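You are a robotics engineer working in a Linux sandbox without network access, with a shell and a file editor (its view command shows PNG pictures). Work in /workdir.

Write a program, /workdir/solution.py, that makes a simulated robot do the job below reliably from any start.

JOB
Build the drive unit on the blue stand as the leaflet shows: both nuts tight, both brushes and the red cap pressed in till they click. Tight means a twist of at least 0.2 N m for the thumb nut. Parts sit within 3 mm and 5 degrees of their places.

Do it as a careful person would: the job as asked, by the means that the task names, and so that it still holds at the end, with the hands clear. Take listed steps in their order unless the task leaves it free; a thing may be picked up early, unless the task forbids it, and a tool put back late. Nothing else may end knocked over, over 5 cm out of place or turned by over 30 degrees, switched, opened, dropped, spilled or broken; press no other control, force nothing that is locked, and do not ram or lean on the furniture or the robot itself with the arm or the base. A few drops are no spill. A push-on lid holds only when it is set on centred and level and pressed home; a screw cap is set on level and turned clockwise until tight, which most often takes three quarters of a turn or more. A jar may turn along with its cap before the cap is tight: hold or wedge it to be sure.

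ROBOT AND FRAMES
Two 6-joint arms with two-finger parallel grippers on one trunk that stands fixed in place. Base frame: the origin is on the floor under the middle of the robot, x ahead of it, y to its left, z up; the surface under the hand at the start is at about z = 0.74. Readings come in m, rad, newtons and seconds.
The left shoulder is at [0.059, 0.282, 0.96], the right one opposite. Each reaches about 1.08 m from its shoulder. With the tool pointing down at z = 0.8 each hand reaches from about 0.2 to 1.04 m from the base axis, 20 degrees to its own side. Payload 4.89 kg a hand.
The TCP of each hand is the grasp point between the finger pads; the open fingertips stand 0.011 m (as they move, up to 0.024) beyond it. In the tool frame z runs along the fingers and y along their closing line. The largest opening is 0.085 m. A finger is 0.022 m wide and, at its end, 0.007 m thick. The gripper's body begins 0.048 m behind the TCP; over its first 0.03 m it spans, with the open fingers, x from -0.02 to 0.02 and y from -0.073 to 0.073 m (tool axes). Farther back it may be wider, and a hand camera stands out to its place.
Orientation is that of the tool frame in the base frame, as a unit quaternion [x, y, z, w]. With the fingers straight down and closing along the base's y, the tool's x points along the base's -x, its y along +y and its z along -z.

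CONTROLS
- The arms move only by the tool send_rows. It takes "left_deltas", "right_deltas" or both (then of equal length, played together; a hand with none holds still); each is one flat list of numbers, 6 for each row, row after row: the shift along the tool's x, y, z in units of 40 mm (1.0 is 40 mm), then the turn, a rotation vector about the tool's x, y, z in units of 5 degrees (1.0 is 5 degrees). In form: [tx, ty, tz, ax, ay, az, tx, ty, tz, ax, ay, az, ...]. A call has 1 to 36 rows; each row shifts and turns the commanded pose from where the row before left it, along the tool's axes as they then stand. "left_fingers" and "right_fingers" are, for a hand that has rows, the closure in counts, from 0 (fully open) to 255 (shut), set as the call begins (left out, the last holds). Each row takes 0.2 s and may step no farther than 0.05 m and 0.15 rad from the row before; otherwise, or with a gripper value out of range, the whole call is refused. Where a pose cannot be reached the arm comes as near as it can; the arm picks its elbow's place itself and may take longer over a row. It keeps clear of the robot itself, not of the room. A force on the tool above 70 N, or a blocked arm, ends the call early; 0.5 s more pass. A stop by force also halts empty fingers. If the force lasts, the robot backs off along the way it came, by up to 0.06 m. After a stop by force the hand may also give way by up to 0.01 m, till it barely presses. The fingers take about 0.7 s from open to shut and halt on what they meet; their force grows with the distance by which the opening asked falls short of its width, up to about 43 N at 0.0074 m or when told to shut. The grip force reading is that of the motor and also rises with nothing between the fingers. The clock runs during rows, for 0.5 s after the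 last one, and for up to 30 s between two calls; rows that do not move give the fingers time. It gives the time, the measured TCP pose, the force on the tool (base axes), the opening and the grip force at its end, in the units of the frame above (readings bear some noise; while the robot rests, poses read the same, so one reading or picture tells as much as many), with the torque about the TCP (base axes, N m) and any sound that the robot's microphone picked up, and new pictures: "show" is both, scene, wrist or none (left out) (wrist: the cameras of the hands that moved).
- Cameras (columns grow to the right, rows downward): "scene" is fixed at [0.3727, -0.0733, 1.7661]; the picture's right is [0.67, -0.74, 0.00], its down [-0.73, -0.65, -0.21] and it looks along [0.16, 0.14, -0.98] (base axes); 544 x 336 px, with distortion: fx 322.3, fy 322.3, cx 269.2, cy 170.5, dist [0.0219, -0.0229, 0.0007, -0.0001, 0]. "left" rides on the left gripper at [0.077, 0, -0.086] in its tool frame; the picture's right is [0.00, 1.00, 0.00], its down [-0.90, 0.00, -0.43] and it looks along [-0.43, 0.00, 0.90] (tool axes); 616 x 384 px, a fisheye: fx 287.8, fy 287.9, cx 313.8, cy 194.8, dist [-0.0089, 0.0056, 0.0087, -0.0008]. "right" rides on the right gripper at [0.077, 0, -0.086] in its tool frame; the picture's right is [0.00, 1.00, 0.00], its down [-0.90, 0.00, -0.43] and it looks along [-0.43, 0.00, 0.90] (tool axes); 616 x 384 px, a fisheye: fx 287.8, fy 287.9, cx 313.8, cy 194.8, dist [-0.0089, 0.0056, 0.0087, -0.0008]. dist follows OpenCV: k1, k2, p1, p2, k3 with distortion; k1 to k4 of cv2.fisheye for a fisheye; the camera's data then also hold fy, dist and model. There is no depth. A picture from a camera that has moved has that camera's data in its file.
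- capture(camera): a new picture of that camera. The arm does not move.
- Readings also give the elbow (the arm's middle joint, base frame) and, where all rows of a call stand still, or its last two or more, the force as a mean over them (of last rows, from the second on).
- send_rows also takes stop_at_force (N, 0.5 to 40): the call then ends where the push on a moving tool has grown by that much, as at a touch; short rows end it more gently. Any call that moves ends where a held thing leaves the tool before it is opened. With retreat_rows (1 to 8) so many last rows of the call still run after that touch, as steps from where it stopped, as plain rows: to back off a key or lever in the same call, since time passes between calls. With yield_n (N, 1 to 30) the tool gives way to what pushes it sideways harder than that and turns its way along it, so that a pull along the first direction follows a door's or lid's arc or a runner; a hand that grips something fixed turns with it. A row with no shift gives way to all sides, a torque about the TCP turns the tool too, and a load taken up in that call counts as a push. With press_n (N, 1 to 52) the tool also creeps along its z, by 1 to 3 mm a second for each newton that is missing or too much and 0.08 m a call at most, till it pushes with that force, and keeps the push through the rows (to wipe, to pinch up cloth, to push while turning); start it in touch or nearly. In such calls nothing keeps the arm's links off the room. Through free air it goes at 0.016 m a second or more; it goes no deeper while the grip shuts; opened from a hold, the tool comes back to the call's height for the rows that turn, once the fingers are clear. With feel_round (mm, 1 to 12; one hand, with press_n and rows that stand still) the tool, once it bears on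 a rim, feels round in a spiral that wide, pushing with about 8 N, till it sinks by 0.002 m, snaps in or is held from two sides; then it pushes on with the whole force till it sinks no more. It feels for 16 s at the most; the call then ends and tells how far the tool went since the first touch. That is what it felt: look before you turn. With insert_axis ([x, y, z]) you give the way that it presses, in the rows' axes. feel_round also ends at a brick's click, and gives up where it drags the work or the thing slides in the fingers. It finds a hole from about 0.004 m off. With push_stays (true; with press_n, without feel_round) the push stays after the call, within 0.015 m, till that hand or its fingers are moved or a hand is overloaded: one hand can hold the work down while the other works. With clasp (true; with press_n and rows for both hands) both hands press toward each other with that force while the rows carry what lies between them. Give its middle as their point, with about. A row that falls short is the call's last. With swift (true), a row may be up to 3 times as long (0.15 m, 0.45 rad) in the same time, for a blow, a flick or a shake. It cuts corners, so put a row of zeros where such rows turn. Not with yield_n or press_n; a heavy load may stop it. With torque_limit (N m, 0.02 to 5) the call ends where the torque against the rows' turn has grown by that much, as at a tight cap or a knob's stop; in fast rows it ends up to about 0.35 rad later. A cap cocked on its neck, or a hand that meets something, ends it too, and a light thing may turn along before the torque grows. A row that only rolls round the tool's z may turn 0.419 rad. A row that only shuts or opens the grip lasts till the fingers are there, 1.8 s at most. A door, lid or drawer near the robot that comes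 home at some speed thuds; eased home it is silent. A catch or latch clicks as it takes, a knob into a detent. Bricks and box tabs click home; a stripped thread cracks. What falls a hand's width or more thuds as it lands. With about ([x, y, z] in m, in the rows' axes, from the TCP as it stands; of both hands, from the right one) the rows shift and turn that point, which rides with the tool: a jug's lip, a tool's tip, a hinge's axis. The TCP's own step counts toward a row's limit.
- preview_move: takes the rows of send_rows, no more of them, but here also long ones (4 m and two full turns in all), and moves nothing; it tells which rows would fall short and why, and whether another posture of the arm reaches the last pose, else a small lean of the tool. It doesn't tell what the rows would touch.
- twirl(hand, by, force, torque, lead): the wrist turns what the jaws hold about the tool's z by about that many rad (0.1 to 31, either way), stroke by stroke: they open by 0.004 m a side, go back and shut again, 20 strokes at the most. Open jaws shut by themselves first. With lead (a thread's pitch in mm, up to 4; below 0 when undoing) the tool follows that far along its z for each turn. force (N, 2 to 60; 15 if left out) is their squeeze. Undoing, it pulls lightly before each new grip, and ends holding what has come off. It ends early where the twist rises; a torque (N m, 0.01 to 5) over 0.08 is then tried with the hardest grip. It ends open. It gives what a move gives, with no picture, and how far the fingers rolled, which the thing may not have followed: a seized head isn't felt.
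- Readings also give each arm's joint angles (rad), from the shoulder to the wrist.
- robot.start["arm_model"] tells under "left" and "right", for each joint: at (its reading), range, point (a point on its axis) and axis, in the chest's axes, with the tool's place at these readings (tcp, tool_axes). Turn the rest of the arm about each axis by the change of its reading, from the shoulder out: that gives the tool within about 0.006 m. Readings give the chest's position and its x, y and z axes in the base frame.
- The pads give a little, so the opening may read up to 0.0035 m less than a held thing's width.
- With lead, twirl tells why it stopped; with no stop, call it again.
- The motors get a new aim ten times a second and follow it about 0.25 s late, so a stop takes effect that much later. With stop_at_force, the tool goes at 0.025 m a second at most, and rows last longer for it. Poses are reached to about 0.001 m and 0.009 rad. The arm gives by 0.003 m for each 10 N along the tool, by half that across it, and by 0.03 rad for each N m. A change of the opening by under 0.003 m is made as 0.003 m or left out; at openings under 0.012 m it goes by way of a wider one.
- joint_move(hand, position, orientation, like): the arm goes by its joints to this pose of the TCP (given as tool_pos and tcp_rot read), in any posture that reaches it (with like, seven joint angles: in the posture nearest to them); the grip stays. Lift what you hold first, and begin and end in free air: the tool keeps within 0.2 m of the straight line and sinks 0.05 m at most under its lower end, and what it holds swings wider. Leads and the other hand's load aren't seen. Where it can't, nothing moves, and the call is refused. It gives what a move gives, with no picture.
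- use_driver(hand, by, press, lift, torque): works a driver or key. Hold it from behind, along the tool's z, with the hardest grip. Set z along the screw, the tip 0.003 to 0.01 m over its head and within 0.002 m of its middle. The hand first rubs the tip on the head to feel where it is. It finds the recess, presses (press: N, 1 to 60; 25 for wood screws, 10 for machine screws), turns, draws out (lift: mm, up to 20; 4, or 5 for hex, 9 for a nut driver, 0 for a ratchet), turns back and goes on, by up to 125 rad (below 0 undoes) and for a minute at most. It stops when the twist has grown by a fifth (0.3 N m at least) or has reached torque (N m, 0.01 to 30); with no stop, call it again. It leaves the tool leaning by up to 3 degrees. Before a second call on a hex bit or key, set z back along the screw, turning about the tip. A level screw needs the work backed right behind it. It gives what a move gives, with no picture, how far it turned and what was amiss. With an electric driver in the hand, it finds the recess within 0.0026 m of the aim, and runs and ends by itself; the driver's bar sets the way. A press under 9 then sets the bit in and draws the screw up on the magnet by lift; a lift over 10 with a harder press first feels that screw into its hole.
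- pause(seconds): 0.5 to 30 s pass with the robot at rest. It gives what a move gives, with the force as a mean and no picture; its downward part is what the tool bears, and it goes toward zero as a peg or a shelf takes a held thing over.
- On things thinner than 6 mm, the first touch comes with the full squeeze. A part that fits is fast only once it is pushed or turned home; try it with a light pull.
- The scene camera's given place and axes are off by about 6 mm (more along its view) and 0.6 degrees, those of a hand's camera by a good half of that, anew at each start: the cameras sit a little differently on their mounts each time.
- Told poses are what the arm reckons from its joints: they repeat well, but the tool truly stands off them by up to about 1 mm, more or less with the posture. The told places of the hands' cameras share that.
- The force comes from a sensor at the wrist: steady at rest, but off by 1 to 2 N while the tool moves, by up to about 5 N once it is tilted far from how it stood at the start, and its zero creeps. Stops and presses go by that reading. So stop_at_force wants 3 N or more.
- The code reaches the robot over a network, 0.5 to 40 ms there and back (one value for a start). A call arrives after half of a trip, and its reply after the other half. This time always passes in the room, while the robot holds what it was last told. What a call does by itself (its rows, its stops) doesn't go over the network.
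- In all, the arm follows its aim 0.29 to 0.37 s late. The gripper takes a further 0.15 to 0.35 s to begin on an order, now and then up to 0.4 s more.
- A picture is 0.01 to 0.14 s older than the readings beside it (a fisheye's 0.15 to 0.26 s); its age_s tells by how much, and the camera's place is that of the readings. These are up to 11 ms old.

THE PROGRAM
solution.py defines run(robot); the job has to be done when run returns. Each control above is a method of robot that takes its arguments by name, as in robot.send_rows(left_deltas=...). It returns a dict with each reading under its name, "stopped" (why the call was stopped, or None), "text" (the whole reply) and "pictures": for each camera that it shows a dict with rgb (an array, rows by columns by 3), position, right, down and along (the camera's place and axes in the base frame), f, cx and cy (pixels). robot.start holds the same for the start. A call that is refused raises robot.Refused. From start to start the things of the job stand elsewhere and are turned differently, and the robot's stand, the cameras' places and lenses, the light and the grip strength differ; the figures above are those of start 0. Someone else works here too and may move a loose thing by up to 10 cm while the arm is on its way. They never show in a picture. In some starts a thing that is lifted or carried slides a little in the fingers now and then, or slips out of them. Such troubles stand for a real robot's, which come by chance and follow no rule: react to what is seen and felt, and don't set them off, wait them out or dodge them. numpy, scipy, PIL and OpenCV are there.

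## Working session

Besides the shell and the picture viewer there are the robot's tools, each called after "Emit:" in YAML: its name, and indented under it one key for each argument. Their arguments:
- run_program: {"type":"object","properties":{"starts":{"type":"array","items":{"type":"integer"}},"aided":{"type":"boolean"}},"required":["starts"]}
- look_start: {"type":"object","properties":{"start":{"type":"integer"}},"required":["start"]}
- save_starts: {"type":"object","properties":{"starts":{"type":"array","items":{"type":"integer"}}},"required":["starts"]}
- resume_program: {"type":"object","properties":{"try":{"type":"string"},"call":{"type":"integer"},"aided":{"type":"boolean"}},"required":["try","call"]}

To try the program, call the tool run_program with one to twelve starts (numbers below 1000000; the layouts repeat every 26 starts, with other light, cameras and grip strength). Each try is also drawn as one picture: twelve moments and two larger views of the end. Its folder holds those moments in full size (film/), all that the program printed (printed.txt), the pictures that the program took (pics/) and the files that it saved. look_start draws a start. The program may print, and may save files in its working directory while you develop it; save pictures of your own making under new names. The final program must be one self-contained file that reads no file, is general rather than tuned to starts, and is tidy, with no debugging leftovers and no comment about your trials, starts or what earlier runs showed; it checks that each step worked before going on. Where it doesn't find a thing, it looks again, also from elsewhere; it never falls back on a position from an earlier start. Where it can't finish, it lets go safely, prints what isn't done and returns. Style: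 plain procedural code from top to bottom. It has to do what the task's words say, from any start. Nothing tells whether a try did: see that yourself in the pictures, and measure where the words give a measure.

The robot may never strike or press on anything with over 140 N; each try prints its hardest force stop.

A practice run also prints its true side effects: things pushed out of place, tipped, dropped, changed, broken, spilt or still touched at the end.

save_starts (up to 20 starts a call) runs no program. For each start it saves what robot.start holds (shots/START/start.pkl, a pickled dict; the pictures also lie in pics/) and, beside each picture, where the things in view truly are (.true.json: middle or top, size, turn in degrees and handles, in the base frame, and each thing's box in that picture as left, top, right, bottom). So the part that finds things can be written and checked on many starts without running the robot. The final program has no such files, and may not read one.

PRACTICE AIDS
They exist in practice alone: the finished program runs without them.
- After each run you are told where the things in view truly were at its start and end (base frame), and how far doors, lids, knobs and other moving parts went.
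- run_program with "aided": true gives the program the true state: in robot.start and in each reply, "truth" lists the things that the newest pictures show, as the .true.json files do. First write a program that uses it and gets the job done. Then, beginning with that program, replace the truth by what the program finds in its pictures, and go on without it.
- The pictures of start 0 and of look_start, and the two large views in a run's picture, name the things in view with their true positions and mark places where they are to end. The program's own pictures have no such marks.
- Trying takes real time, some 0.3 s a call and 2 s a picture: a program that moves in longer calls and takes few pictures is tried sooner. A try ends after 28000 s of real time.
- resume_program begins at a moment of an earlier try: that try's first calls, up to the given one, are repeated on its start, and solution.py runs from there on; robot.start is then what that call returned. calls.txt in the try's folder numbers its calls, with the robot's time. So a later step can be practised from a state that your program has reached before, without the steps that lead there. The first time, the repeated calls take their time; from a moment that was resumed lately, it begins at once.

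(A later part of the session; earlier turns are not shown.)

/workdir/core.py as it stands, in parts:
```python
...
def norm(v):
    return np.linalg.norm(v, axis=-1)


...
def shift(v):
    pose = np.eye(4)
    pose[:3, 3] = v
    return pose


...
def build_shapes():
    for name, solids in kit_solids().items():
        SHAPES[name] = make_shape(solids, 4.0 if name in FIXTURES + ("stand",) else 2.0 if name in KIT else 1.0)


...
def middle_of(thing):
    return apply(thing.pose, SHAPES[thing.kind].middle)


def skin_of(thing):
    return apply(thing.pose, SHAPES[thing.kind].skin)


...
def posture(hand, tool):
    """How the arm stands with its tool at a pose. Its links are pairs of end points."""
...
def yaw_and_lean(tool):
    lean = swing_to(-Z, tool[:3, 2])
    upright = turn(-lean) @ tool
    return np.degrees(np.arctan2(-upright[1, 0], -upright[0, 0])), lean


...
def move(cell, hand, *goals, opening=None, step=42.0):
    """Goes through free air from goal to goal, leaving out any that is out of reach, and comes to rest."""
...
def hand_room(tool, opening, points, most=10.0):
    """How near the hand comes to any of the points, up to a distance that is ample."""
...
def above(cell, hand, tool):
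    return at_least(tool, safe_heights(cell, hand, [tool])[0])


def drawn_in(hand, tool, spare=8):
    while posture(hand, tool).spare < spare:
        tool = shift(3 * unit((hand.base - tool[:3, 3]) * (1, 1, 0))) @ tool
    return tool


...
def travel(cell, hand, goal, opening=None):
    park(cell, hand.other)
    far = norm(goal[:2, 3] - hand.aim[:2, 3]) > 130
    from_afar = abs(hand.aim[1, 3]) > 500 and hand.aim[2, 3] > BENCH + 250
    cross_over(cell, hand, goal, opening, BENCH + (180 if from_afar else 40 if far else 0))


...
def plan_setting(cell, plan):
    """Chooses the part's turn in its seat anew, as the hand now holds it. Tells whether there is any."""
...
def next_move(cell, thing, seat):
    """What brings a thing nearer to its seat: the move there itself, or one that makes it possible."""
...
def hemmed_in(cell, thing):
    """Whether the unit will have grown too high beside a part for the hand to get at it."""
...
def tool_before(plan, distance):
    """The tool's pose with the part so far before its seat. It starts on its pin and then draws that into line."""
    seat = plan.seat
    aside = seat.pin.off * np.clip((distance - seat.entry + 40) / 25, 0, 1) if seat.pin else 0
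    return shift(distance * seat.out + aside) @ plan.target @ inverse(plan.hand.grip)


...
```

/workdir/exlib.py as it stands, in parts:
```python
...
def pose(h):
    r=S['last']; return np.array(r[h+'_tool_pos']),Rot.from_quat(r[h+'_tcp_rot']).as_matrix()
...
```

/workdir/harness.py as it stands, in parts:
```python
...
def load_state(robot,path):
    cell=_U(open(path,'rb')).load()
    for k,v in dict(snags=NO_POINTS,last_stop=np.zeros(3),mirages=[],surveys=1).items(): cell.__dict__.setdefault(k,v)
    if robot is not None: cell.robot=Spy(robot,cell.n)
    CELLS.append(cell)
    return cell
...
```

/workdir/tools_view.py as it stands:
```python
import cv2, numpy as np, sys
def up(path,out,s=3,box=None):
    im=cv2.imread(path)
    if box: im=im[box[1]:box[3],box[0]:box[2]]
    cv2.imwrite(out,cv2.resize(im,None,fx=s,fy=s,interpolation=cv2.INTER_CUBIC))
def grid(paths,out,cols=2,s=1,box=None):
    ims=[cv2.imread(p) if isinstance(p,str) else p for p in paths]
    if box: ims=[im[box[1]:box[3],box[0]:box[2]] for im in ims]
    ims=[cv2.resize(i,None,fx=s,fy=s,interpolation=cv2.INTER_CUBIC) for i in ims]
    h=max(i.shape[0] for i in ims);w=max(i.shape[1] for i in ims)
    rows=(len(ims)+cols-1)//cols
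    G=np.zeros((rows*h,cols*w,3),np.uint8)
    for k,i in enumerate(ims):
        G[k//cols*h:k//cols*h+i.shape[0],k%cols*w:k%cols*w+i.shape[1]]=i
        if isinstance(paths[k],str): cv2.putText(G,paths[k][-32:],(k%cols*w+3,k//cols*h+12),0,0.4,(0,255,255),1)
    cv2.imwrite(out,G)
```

View /workdir/view/a.png

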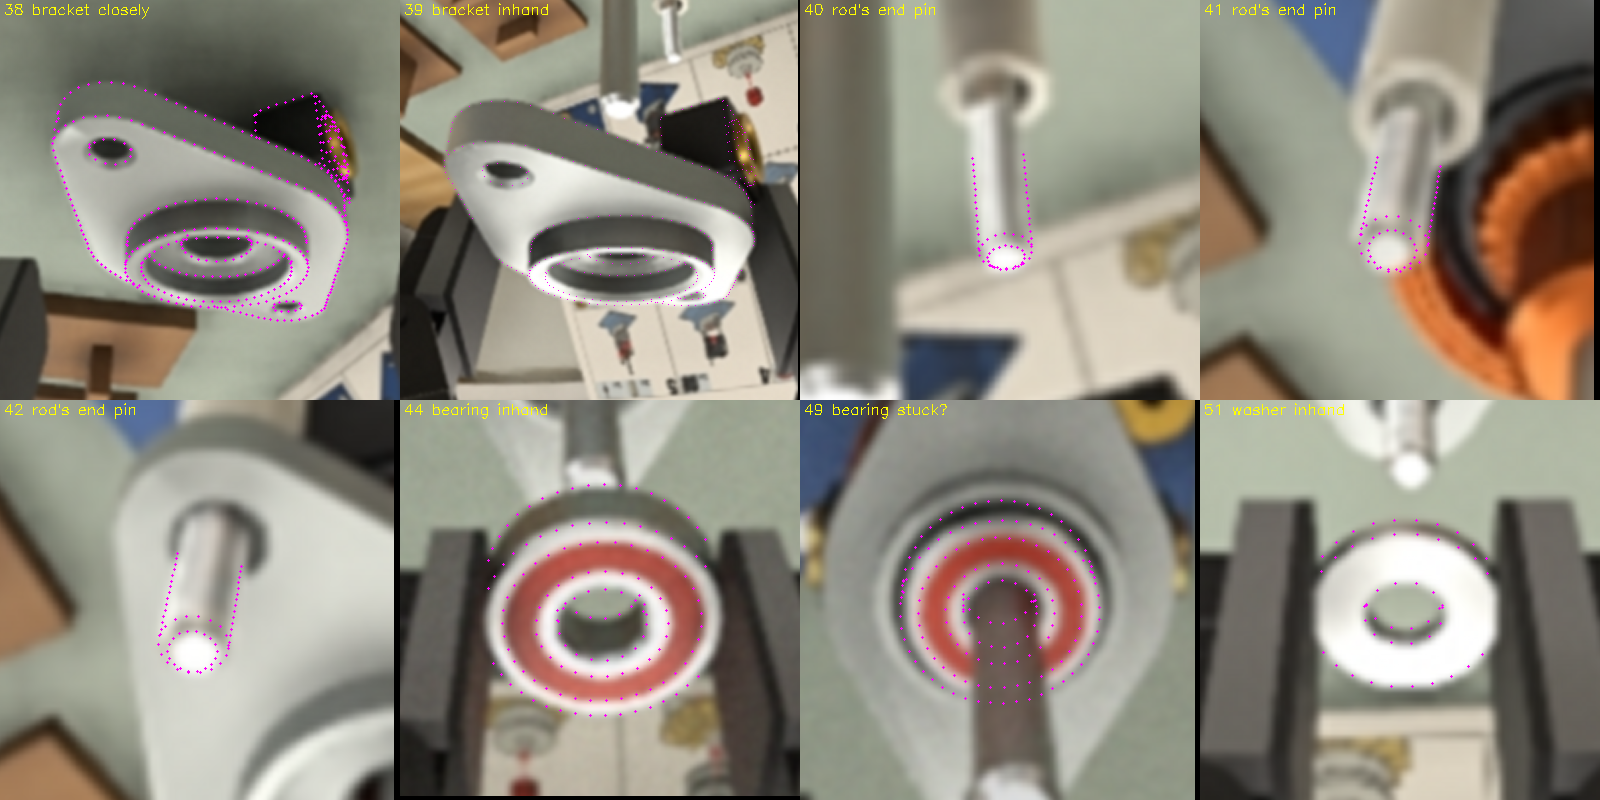

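```bash
cd /workdir && sed -n '310,346p' runs/034_start125/calls.txt | cut -c1-220; ls runs/034_start125/pics | awk -F_ '$1>=305 && $1<=430' | grep png; ls runs/034_start125/film; awk '/state 295/{n++} n>=1' runs/034_start125/printed.txt | cut -c1-210 | head -24; python3 - <<'E'
import cv2,glob
from tools_view import grid
F=sorted(f for f in glob.glob('/workdir/runs/034_start125/pics/*.png') if 305<=int(f.split('/')[-1][:3])<=424)
print(F)
ims=[]
for f in F:
    im=cv2.imread(f);cv2.putText(im,f.split('/')[-1],(3,14),0,.5,(0,255,255),1);ims.append(im)
grid(ims,'/workdir/view/a.png',cols=3)
E
```

```text
310 650.0 s send_rows
311 651.5 s send_rows
312 651.5 s capture
313 652.7 s pause
314 659.3 s send_rows
315 659.4 s capture
316 661.8 s send_rows
317 661.8 s capture
318 665.4 s send_rows
319 665.4 s capture
320 667.1 s send_rows
321 669.0 s send_rows
322 670.5 s send_rows
323 672.2 s send_rows
324 676.5 s send_rows
325 676.6 s capture
326 678.6 s send_rows
327 681.1 s send_rows
328 682.6 s send_rows
329 683.9 s send_rows
330 684.0 s capture
331 685.8 s send_rows
332 688.0 s send_rows
333 689.2 s send_rows
334 690.9 s send_rows
335 690.9 s capture
336 692.0 s pause
337 697.8 s send_rows
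338 699.6 s send_rows
339 700.9 s send_rows
340 703.0 s send_rows
341 705.5 s send_rows
342 707.8 s send_rows
343 709.8 s send_rows
344 711.9 s send_rows
345 714.0 s send_rows
346 716.1 s send_rows
305_right.png
312_right.png
317_right.png
321_left.png
323_left.png
326_left.png
332_left.png
337_left.png
340_left.png
342_left.png
344_left.png
351_left.png
356_left.png
359_left.png
361_left.png
363_left.png
370_left.png
375_left.png
380_left.png
00_0s.png
01_37s.png
02_73s.png
03_117s.png
04_211s.png
05_296s.png
06_415s.png
07_572s.png
08_787s.png
09_920s.png
10_1081s.png
11_1206s.png
== state 295: washer  1177s cpu118 clock624
   PLAN washer left 0 18 [1.  0.5 2.2] True
   closely [-0.21  0.07 -0.  ] 0.89 0.78 #59
   grasp  F[-0.5  0.3  0.5] Tz0.00 o18.2 
   inhand [-0.06  0.24 -0.  ] [ 0.  0. -0.] -1 0.42 0.42 #60
   pin rod's end [0.37 0.17] 0.78 #61
   before [ 0.03  0.21 20.79]
   advanced [0.08 0.01 2.99] 2.97 F[-0.8  0.3  3. ] Tz0.02 o18.2 
   pin rod's end [-0.05  0.41] 0.73 #62
   stuck? 0.23 4.50 0.39 -0.01 #63
== state 313: washer  1255s cpu120 clock653
   PLAN nut left -30 25 [1.53 1.67 4.43] True
   closely [-0.13 -0.32 -0.  ] 0.87 0.76 #64
   grasp  F[1.8 0.4 1.4] Tz-0.05 o24.8 
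   inhand [0.05 0.13 0.15] [0.   2.14 0.04] -12 0.74 0.70 #65
   pin rod's end [-0.04 -0.56] 0.74 #66
   before [-0.45 -0.8  11.42]
   advanced [-0.05 -0.8   8.42] 0.00 F[-0.2  0.3 -0.8] Tz0.07 o24.8 ['stopped in row 4 ( FORCE']
   inhand [ 0.42  0.18 -0.28] [0.02 1.18 0.03] -1 0.75 0.75 #67
   advanced [ 0.56 -0.05 -0.07] 0.00 F[0.1 0.2 0.5] Tz0.08 o24.8 ['stopped in row 8 ( FORCE']
== state 336: nut  1350s cpu124 clock692
   stroke 1 -47.82 F[ 4.1 -0.9  2.1] Tz0.02 o24.8 ['heard: thud, thud']
   stroke 11 -48.08 F[1.  0.3 2.9] Tz0.02 o24.4 
   stroke 21 -48.08 F[0.1 0.6 3.2] Tz0.01 o24.8 
['/workdir/runs/034_start125/pics/305_right.png', '/workdir/runs/034_start125/pics/312_right.png', '/workdir/runs/034_start125/pics/317_right.png', '/workdir/runs/034_start125/pics/321_left.png', '/workdir/runs/034_start125/pics/323_left.png', '/workdir/runs/034_start125/pics/326_left.png', '/workdir/runs/034_start125/pics/332_left.png', '/workdir/runs/034_start125/pics/337_left.png', '/workdir/runs/034_start125/pics/340_left.png', '/workdir/runs/034_start125/pics/342_left.png', '/workdir/runs/034_start125/pics/344_left.png', '/workdir/runs/034_start125/pics/351_left.png', '/workdir/runs/034_start125/pics/356_left.png', '/workdir/runs/034_start125/pics/359_left.png', '/workdir/runs/034_start125/pics/361_left.png', '/workdir/runs/034_start125/pics/363_left.png', '/workdir/runs/034_start125/pics/370_left.png', '/workdir/runs/034_start125/pics/375_left.png', '/workdir/runs/034_start125/pics/380_left.png']
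```

View /workdir/view/a.png

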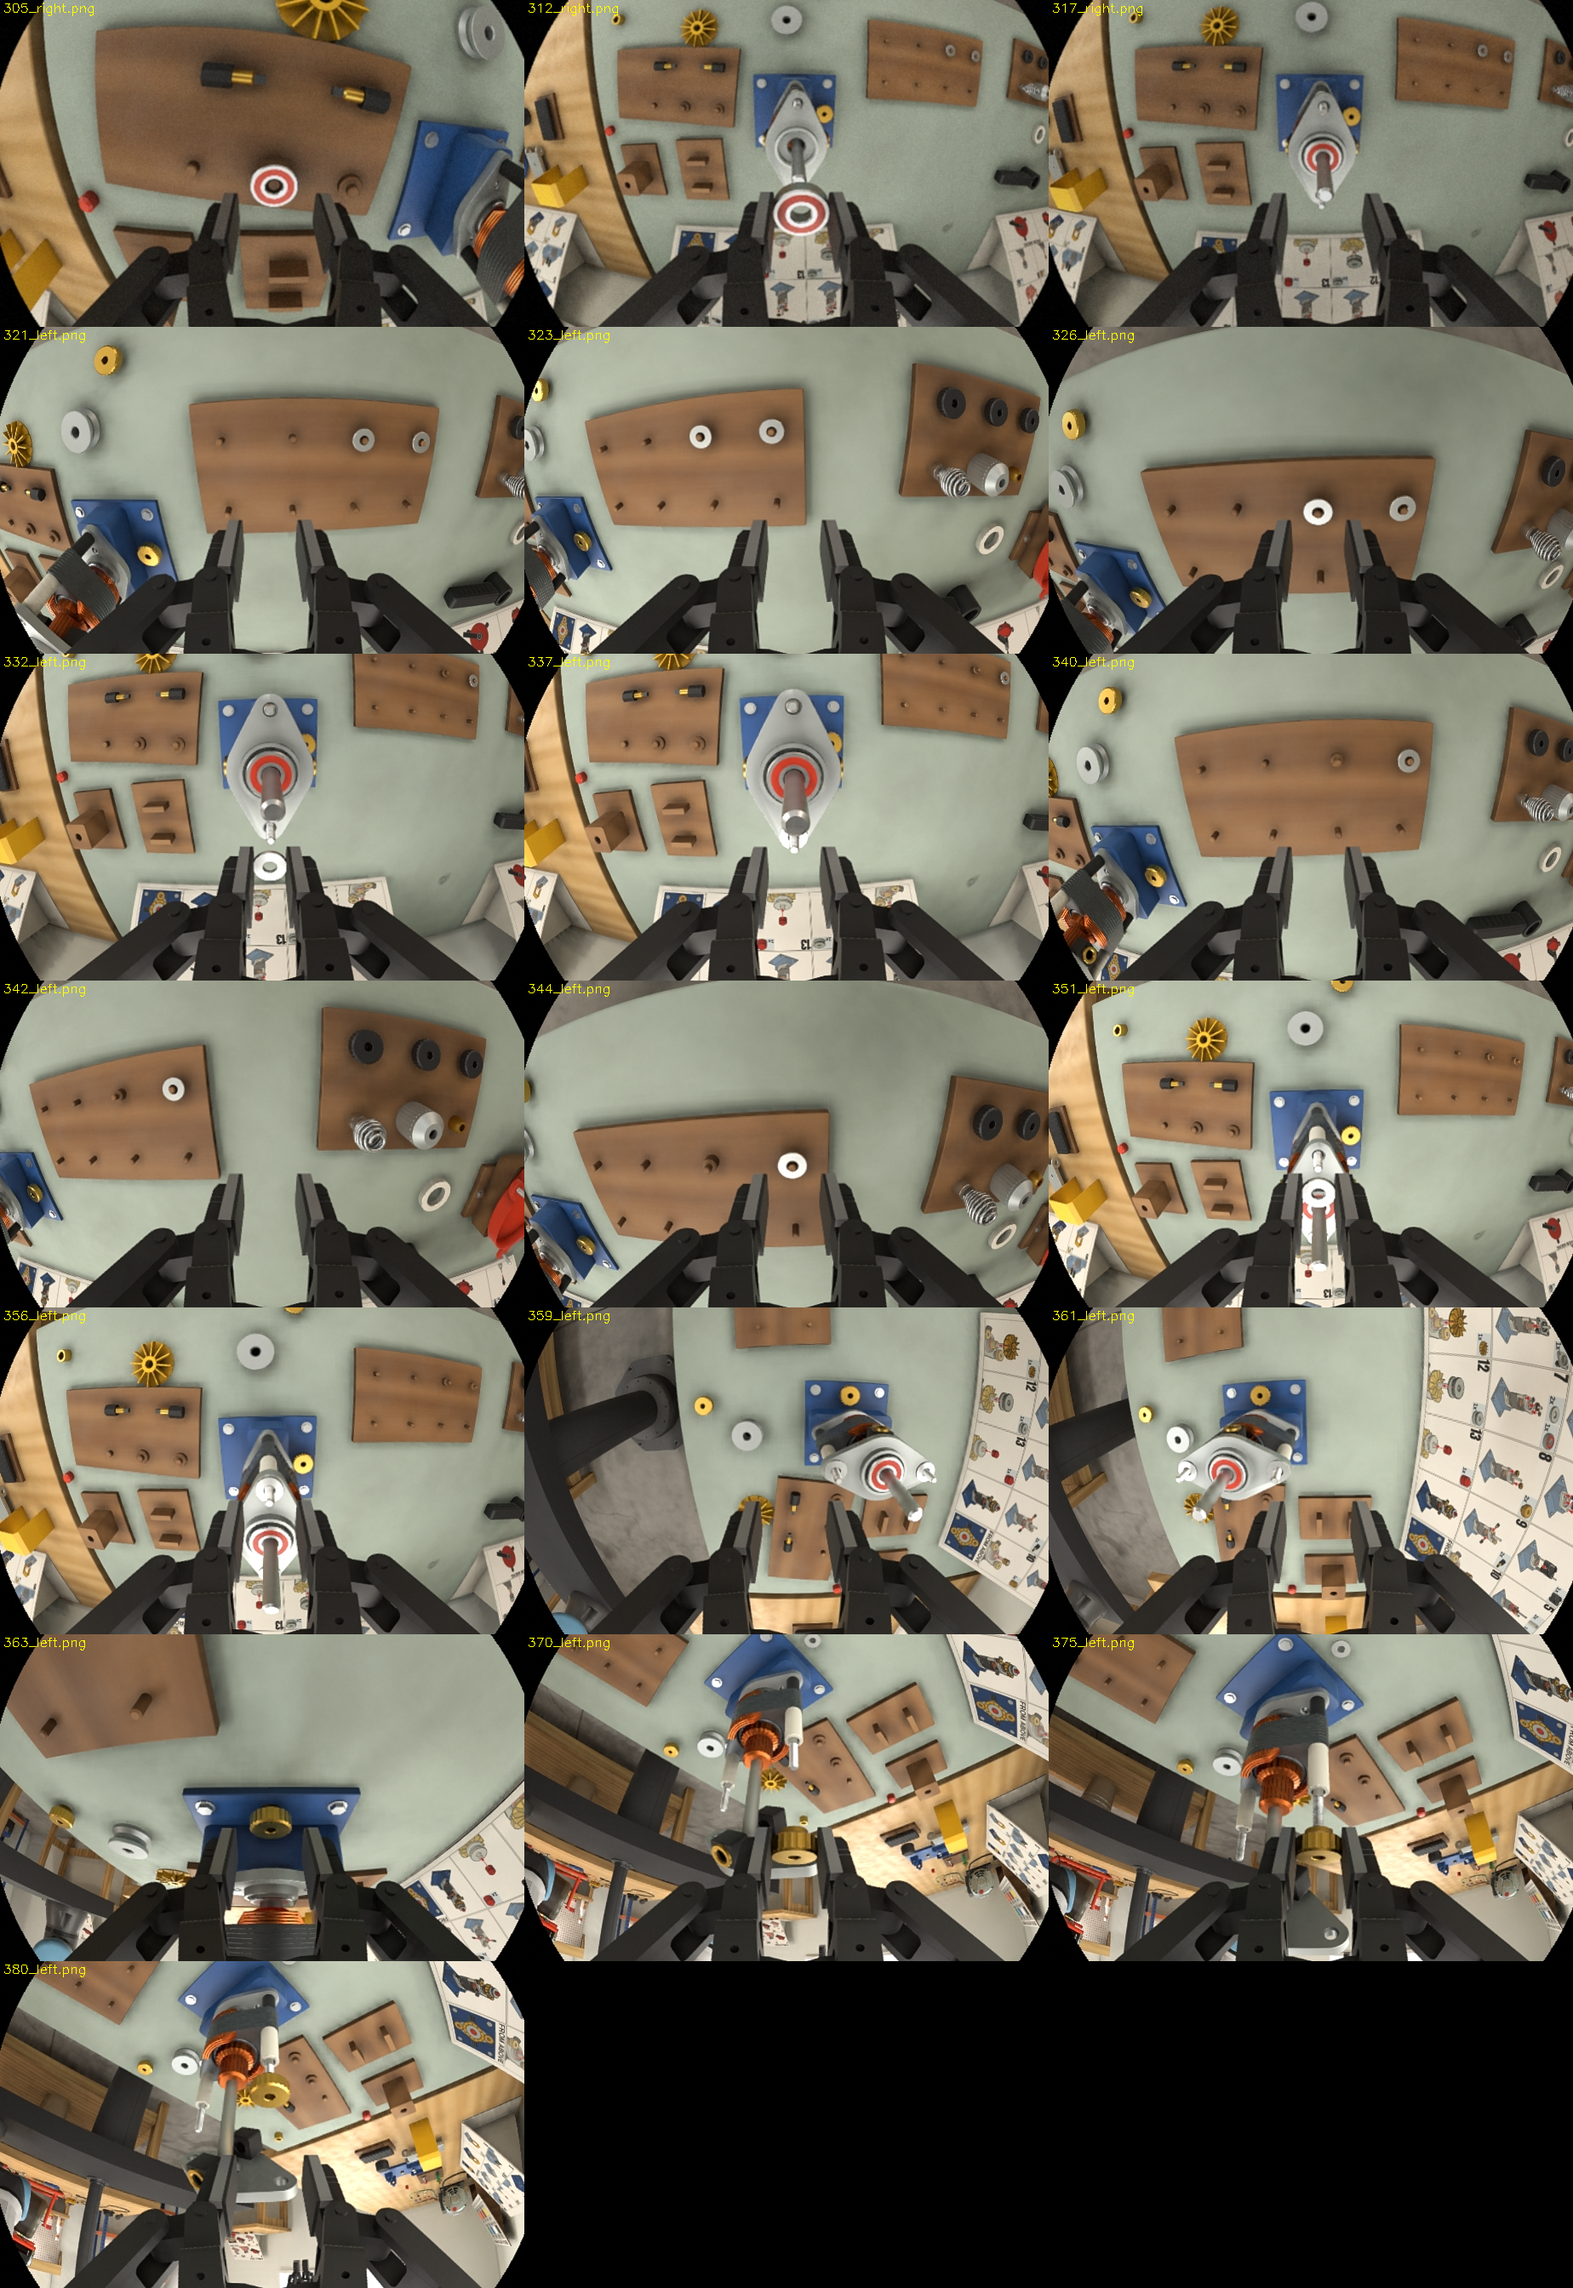

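View /workdir/runs/034_start125/film.png

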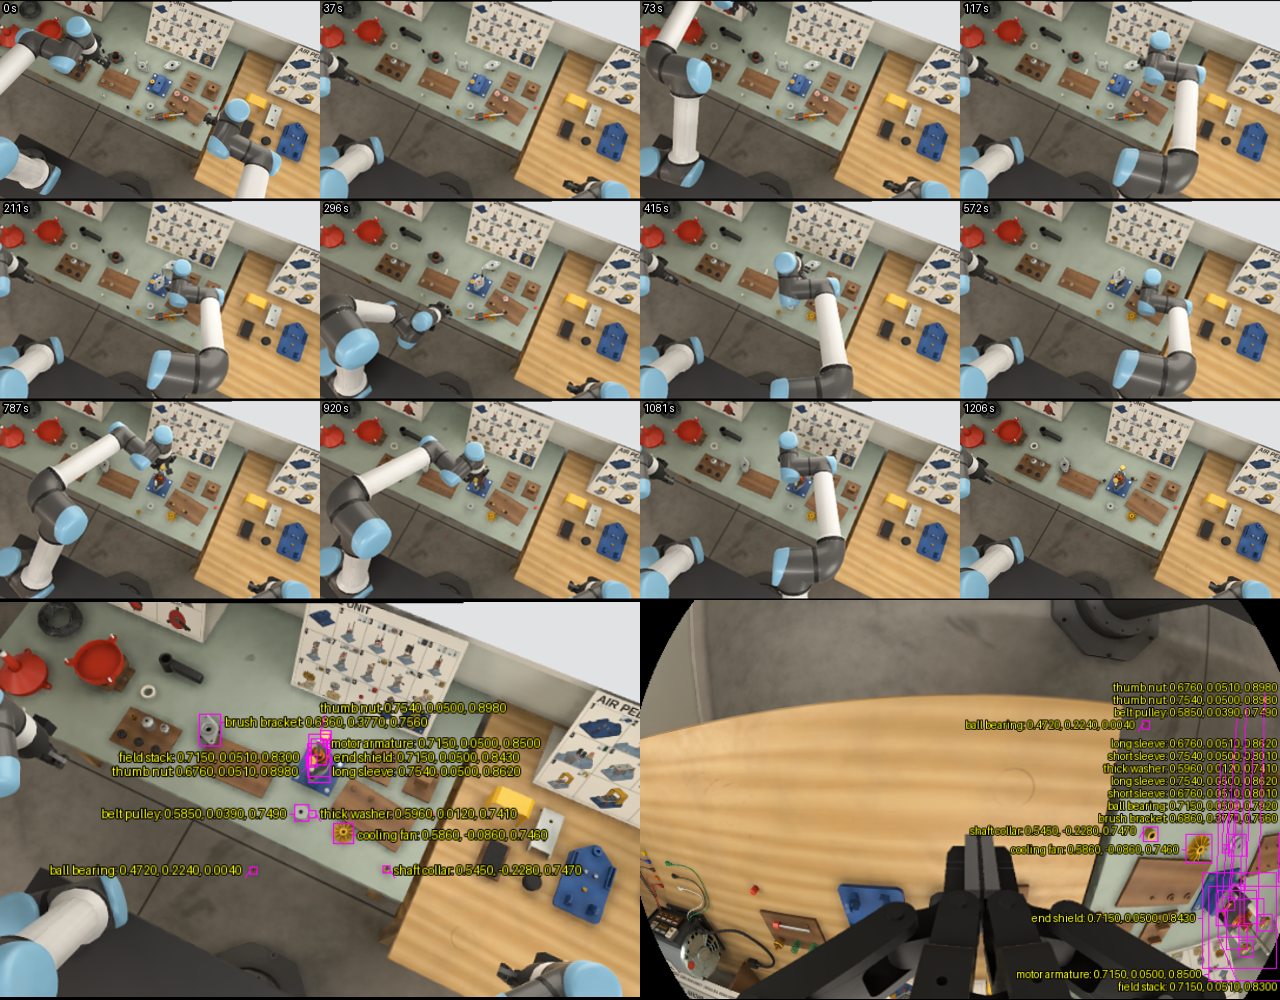

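```bash
cd /workdir && cat > t25.py <<'E'
from dims import *
import core
build_shapes();cell=load_state(None,'runs/034_start125/state_313.pkl')
seat=cell.steps[7][0]
parts=[t for t in cell.things if t.kind=='nut'];th=min(parts,key=lambda p:norm(middle_of(p)-cell.stand.pose[:3,3]))
print(middle_of(th),cell.stand.pose[:3,3],hemmed_in(cell,th))
p=next_move(cell,th,seat);hand=p.hand
print(hand.name,p.grip.pitch,p.pick_cost,p.pick[:3,3],yaw_and_lean(p.pick))
unit_pts=np.vstack([skin_of(t) for t in cell.things if t.state=='fixed' and t.kind!='stand'])
P=[]
def fake_send(cell,hand,poses,opening=None,**o):
    P.extend(poses);hand.aim=hand.pose=poses[-1];return None
import sys
M=sys.modules[move.__module__];M.send=fake_send;M.note=lambda *a,**k:None
hand.aim=hand.pose=p.pick;hand.held=th;hand.grip=p.grip.pose;th.state='held';hand.opening=25
move(cell,hand,drawn_in(hand,shift(25*Z)@hand.aim),step=10)
plan_setting(cell,p)
travel(cell,hand,above(cell,hand,tool_before(p,seat.entry+28)))
for t in [p.pick]+P:
    y,l=yaw_and_lean(t);a=posture(hand,t)
    print(t[:3,3].round(1),round(y),l.round(),'room',round(hand_room(t,25,unit_pts,40),1),'askew',round(a.askew,2),'roll',round(a.roll),'spare',round(a.spare))
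E
python3 t25.py; python3 - <<'E'
import cv2
from tools_view import grid
grid([cv2.resize(cv2.imread(f'/workdir/runs/034_start125/pics/{n}_left.png'),None,fx=1.6,fy=1.6,interpolation=cv2.INTER_CUBIC) for n in (363,370)],'/workdir/view/a.png',cols=1)
E
```

```text
[714.9   92.21 753.5 ] [715.32  50.49 740.01] False
left -30 1.6679587391920323 [714.9  103.6  772.14] (np.float64(-89.99999865528032), array([-30.,   0.,   0.]))
[714.9 103.6 772.1] -90 [-30.   0.   0.] room 16.7 askew 0.5 roll 84 spare 246
[714.9 103.6 780.5] -90 [-30.   0.   0.] room 13.0 askew 0.5 roll 84 spare 246
[714.9 103.6 788.8] -90 [-30.   0.   0.] room 9.0 askew 0.5 roll 84 spare 246
[714.9 103.6 797.1] -90 [-30.   0.   0.] room 6.2 askew 0.5 roll 84 spare 245
[714.9 103.6 797.1] -90 [-30.   0.   0.] room 6.2 askew 0.5 roll 84 spare 245
[714.9 103.6 797.1] -90 [-30.   0.   0.] room 6.2 askew 0.5 roll 84 spare 245
[714.9 103.6 831.4] -90 [-30.   0.   0.] room 6.2 askew 0.5 roll 84 spare 242
[714.9 103.6 865.7] -90 [-30.   0.   0.] room 6.6 askew 0.5 roll 84 spare 236
[714.9 103.6 899.9] -90 [-30.   0.   0.] room 6.3 askew 0.5 roll 84 spare 229
[714.9 103.6 934.2] -90 [-30.   0.   0.] room 29.3 askew 0.5 roll 84 spare 219
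[719.   99.7 958.9] -94 [-29.   2.   0.] room 25.8 askew 0.49 roll 87 spare 198
[723.2  95.7 983.6] -97 [-29.   3.   0.] room 28.8 askew 0.48 roll 91 spare 176
[727.3  91.8 986.5] -101 [-28.   5.   0.] room 28.0 askew 0.48 roll 95 spare 162
[731.5  87.9 989.5] -104 [-28.   7.   0.] room 28.1 askew 0.47 roll 98 spare 148
[735.6  84.  989.5] -108 [-27.   9.   0.] room 26.6 askew 0.47 roll 102 spare 135
[739.7  80.  989.5] -111 [-26.  10.   0.] room 25.7 askew 0.46 roll 105 spare 122
[743.9  76.1 989.5] -115 [-26.  12.   0.] room 25.2 askew 0.45 roll 109 spare 108
[748.   72.2 989.5] -118 [-25.  14.   0.] room 25.0 askew 0.45 roll 112 spare 95
[752.2  68.2 986.7] -122 [-24.  15.   0.] room 22.6 askew 0.44 roll 116 spare 83
[756.3  64.3 983.9] -125 [-24.  17.   0.] room 21.0 askew 0.44 roll 119 spare 71
[761.8  59.1 983.9] -130 [-23.  19.   0.] room 23.1 askew 0.43 roll 124 spare 53
[761.8  59.1 978.2] -130 [-23.  19.   0.] room 19.0 askew 0.43 roll 124 spare 55
[761.8  59.1 978.2] -130 [-23.  19.   0.] room 19.0 askew 0.43 roll 124 spare 55
[761.8  59.1 978.2] -130 [-23.  19.   0.] room 19.0 askew 0.43 roll 124 spare 55
```

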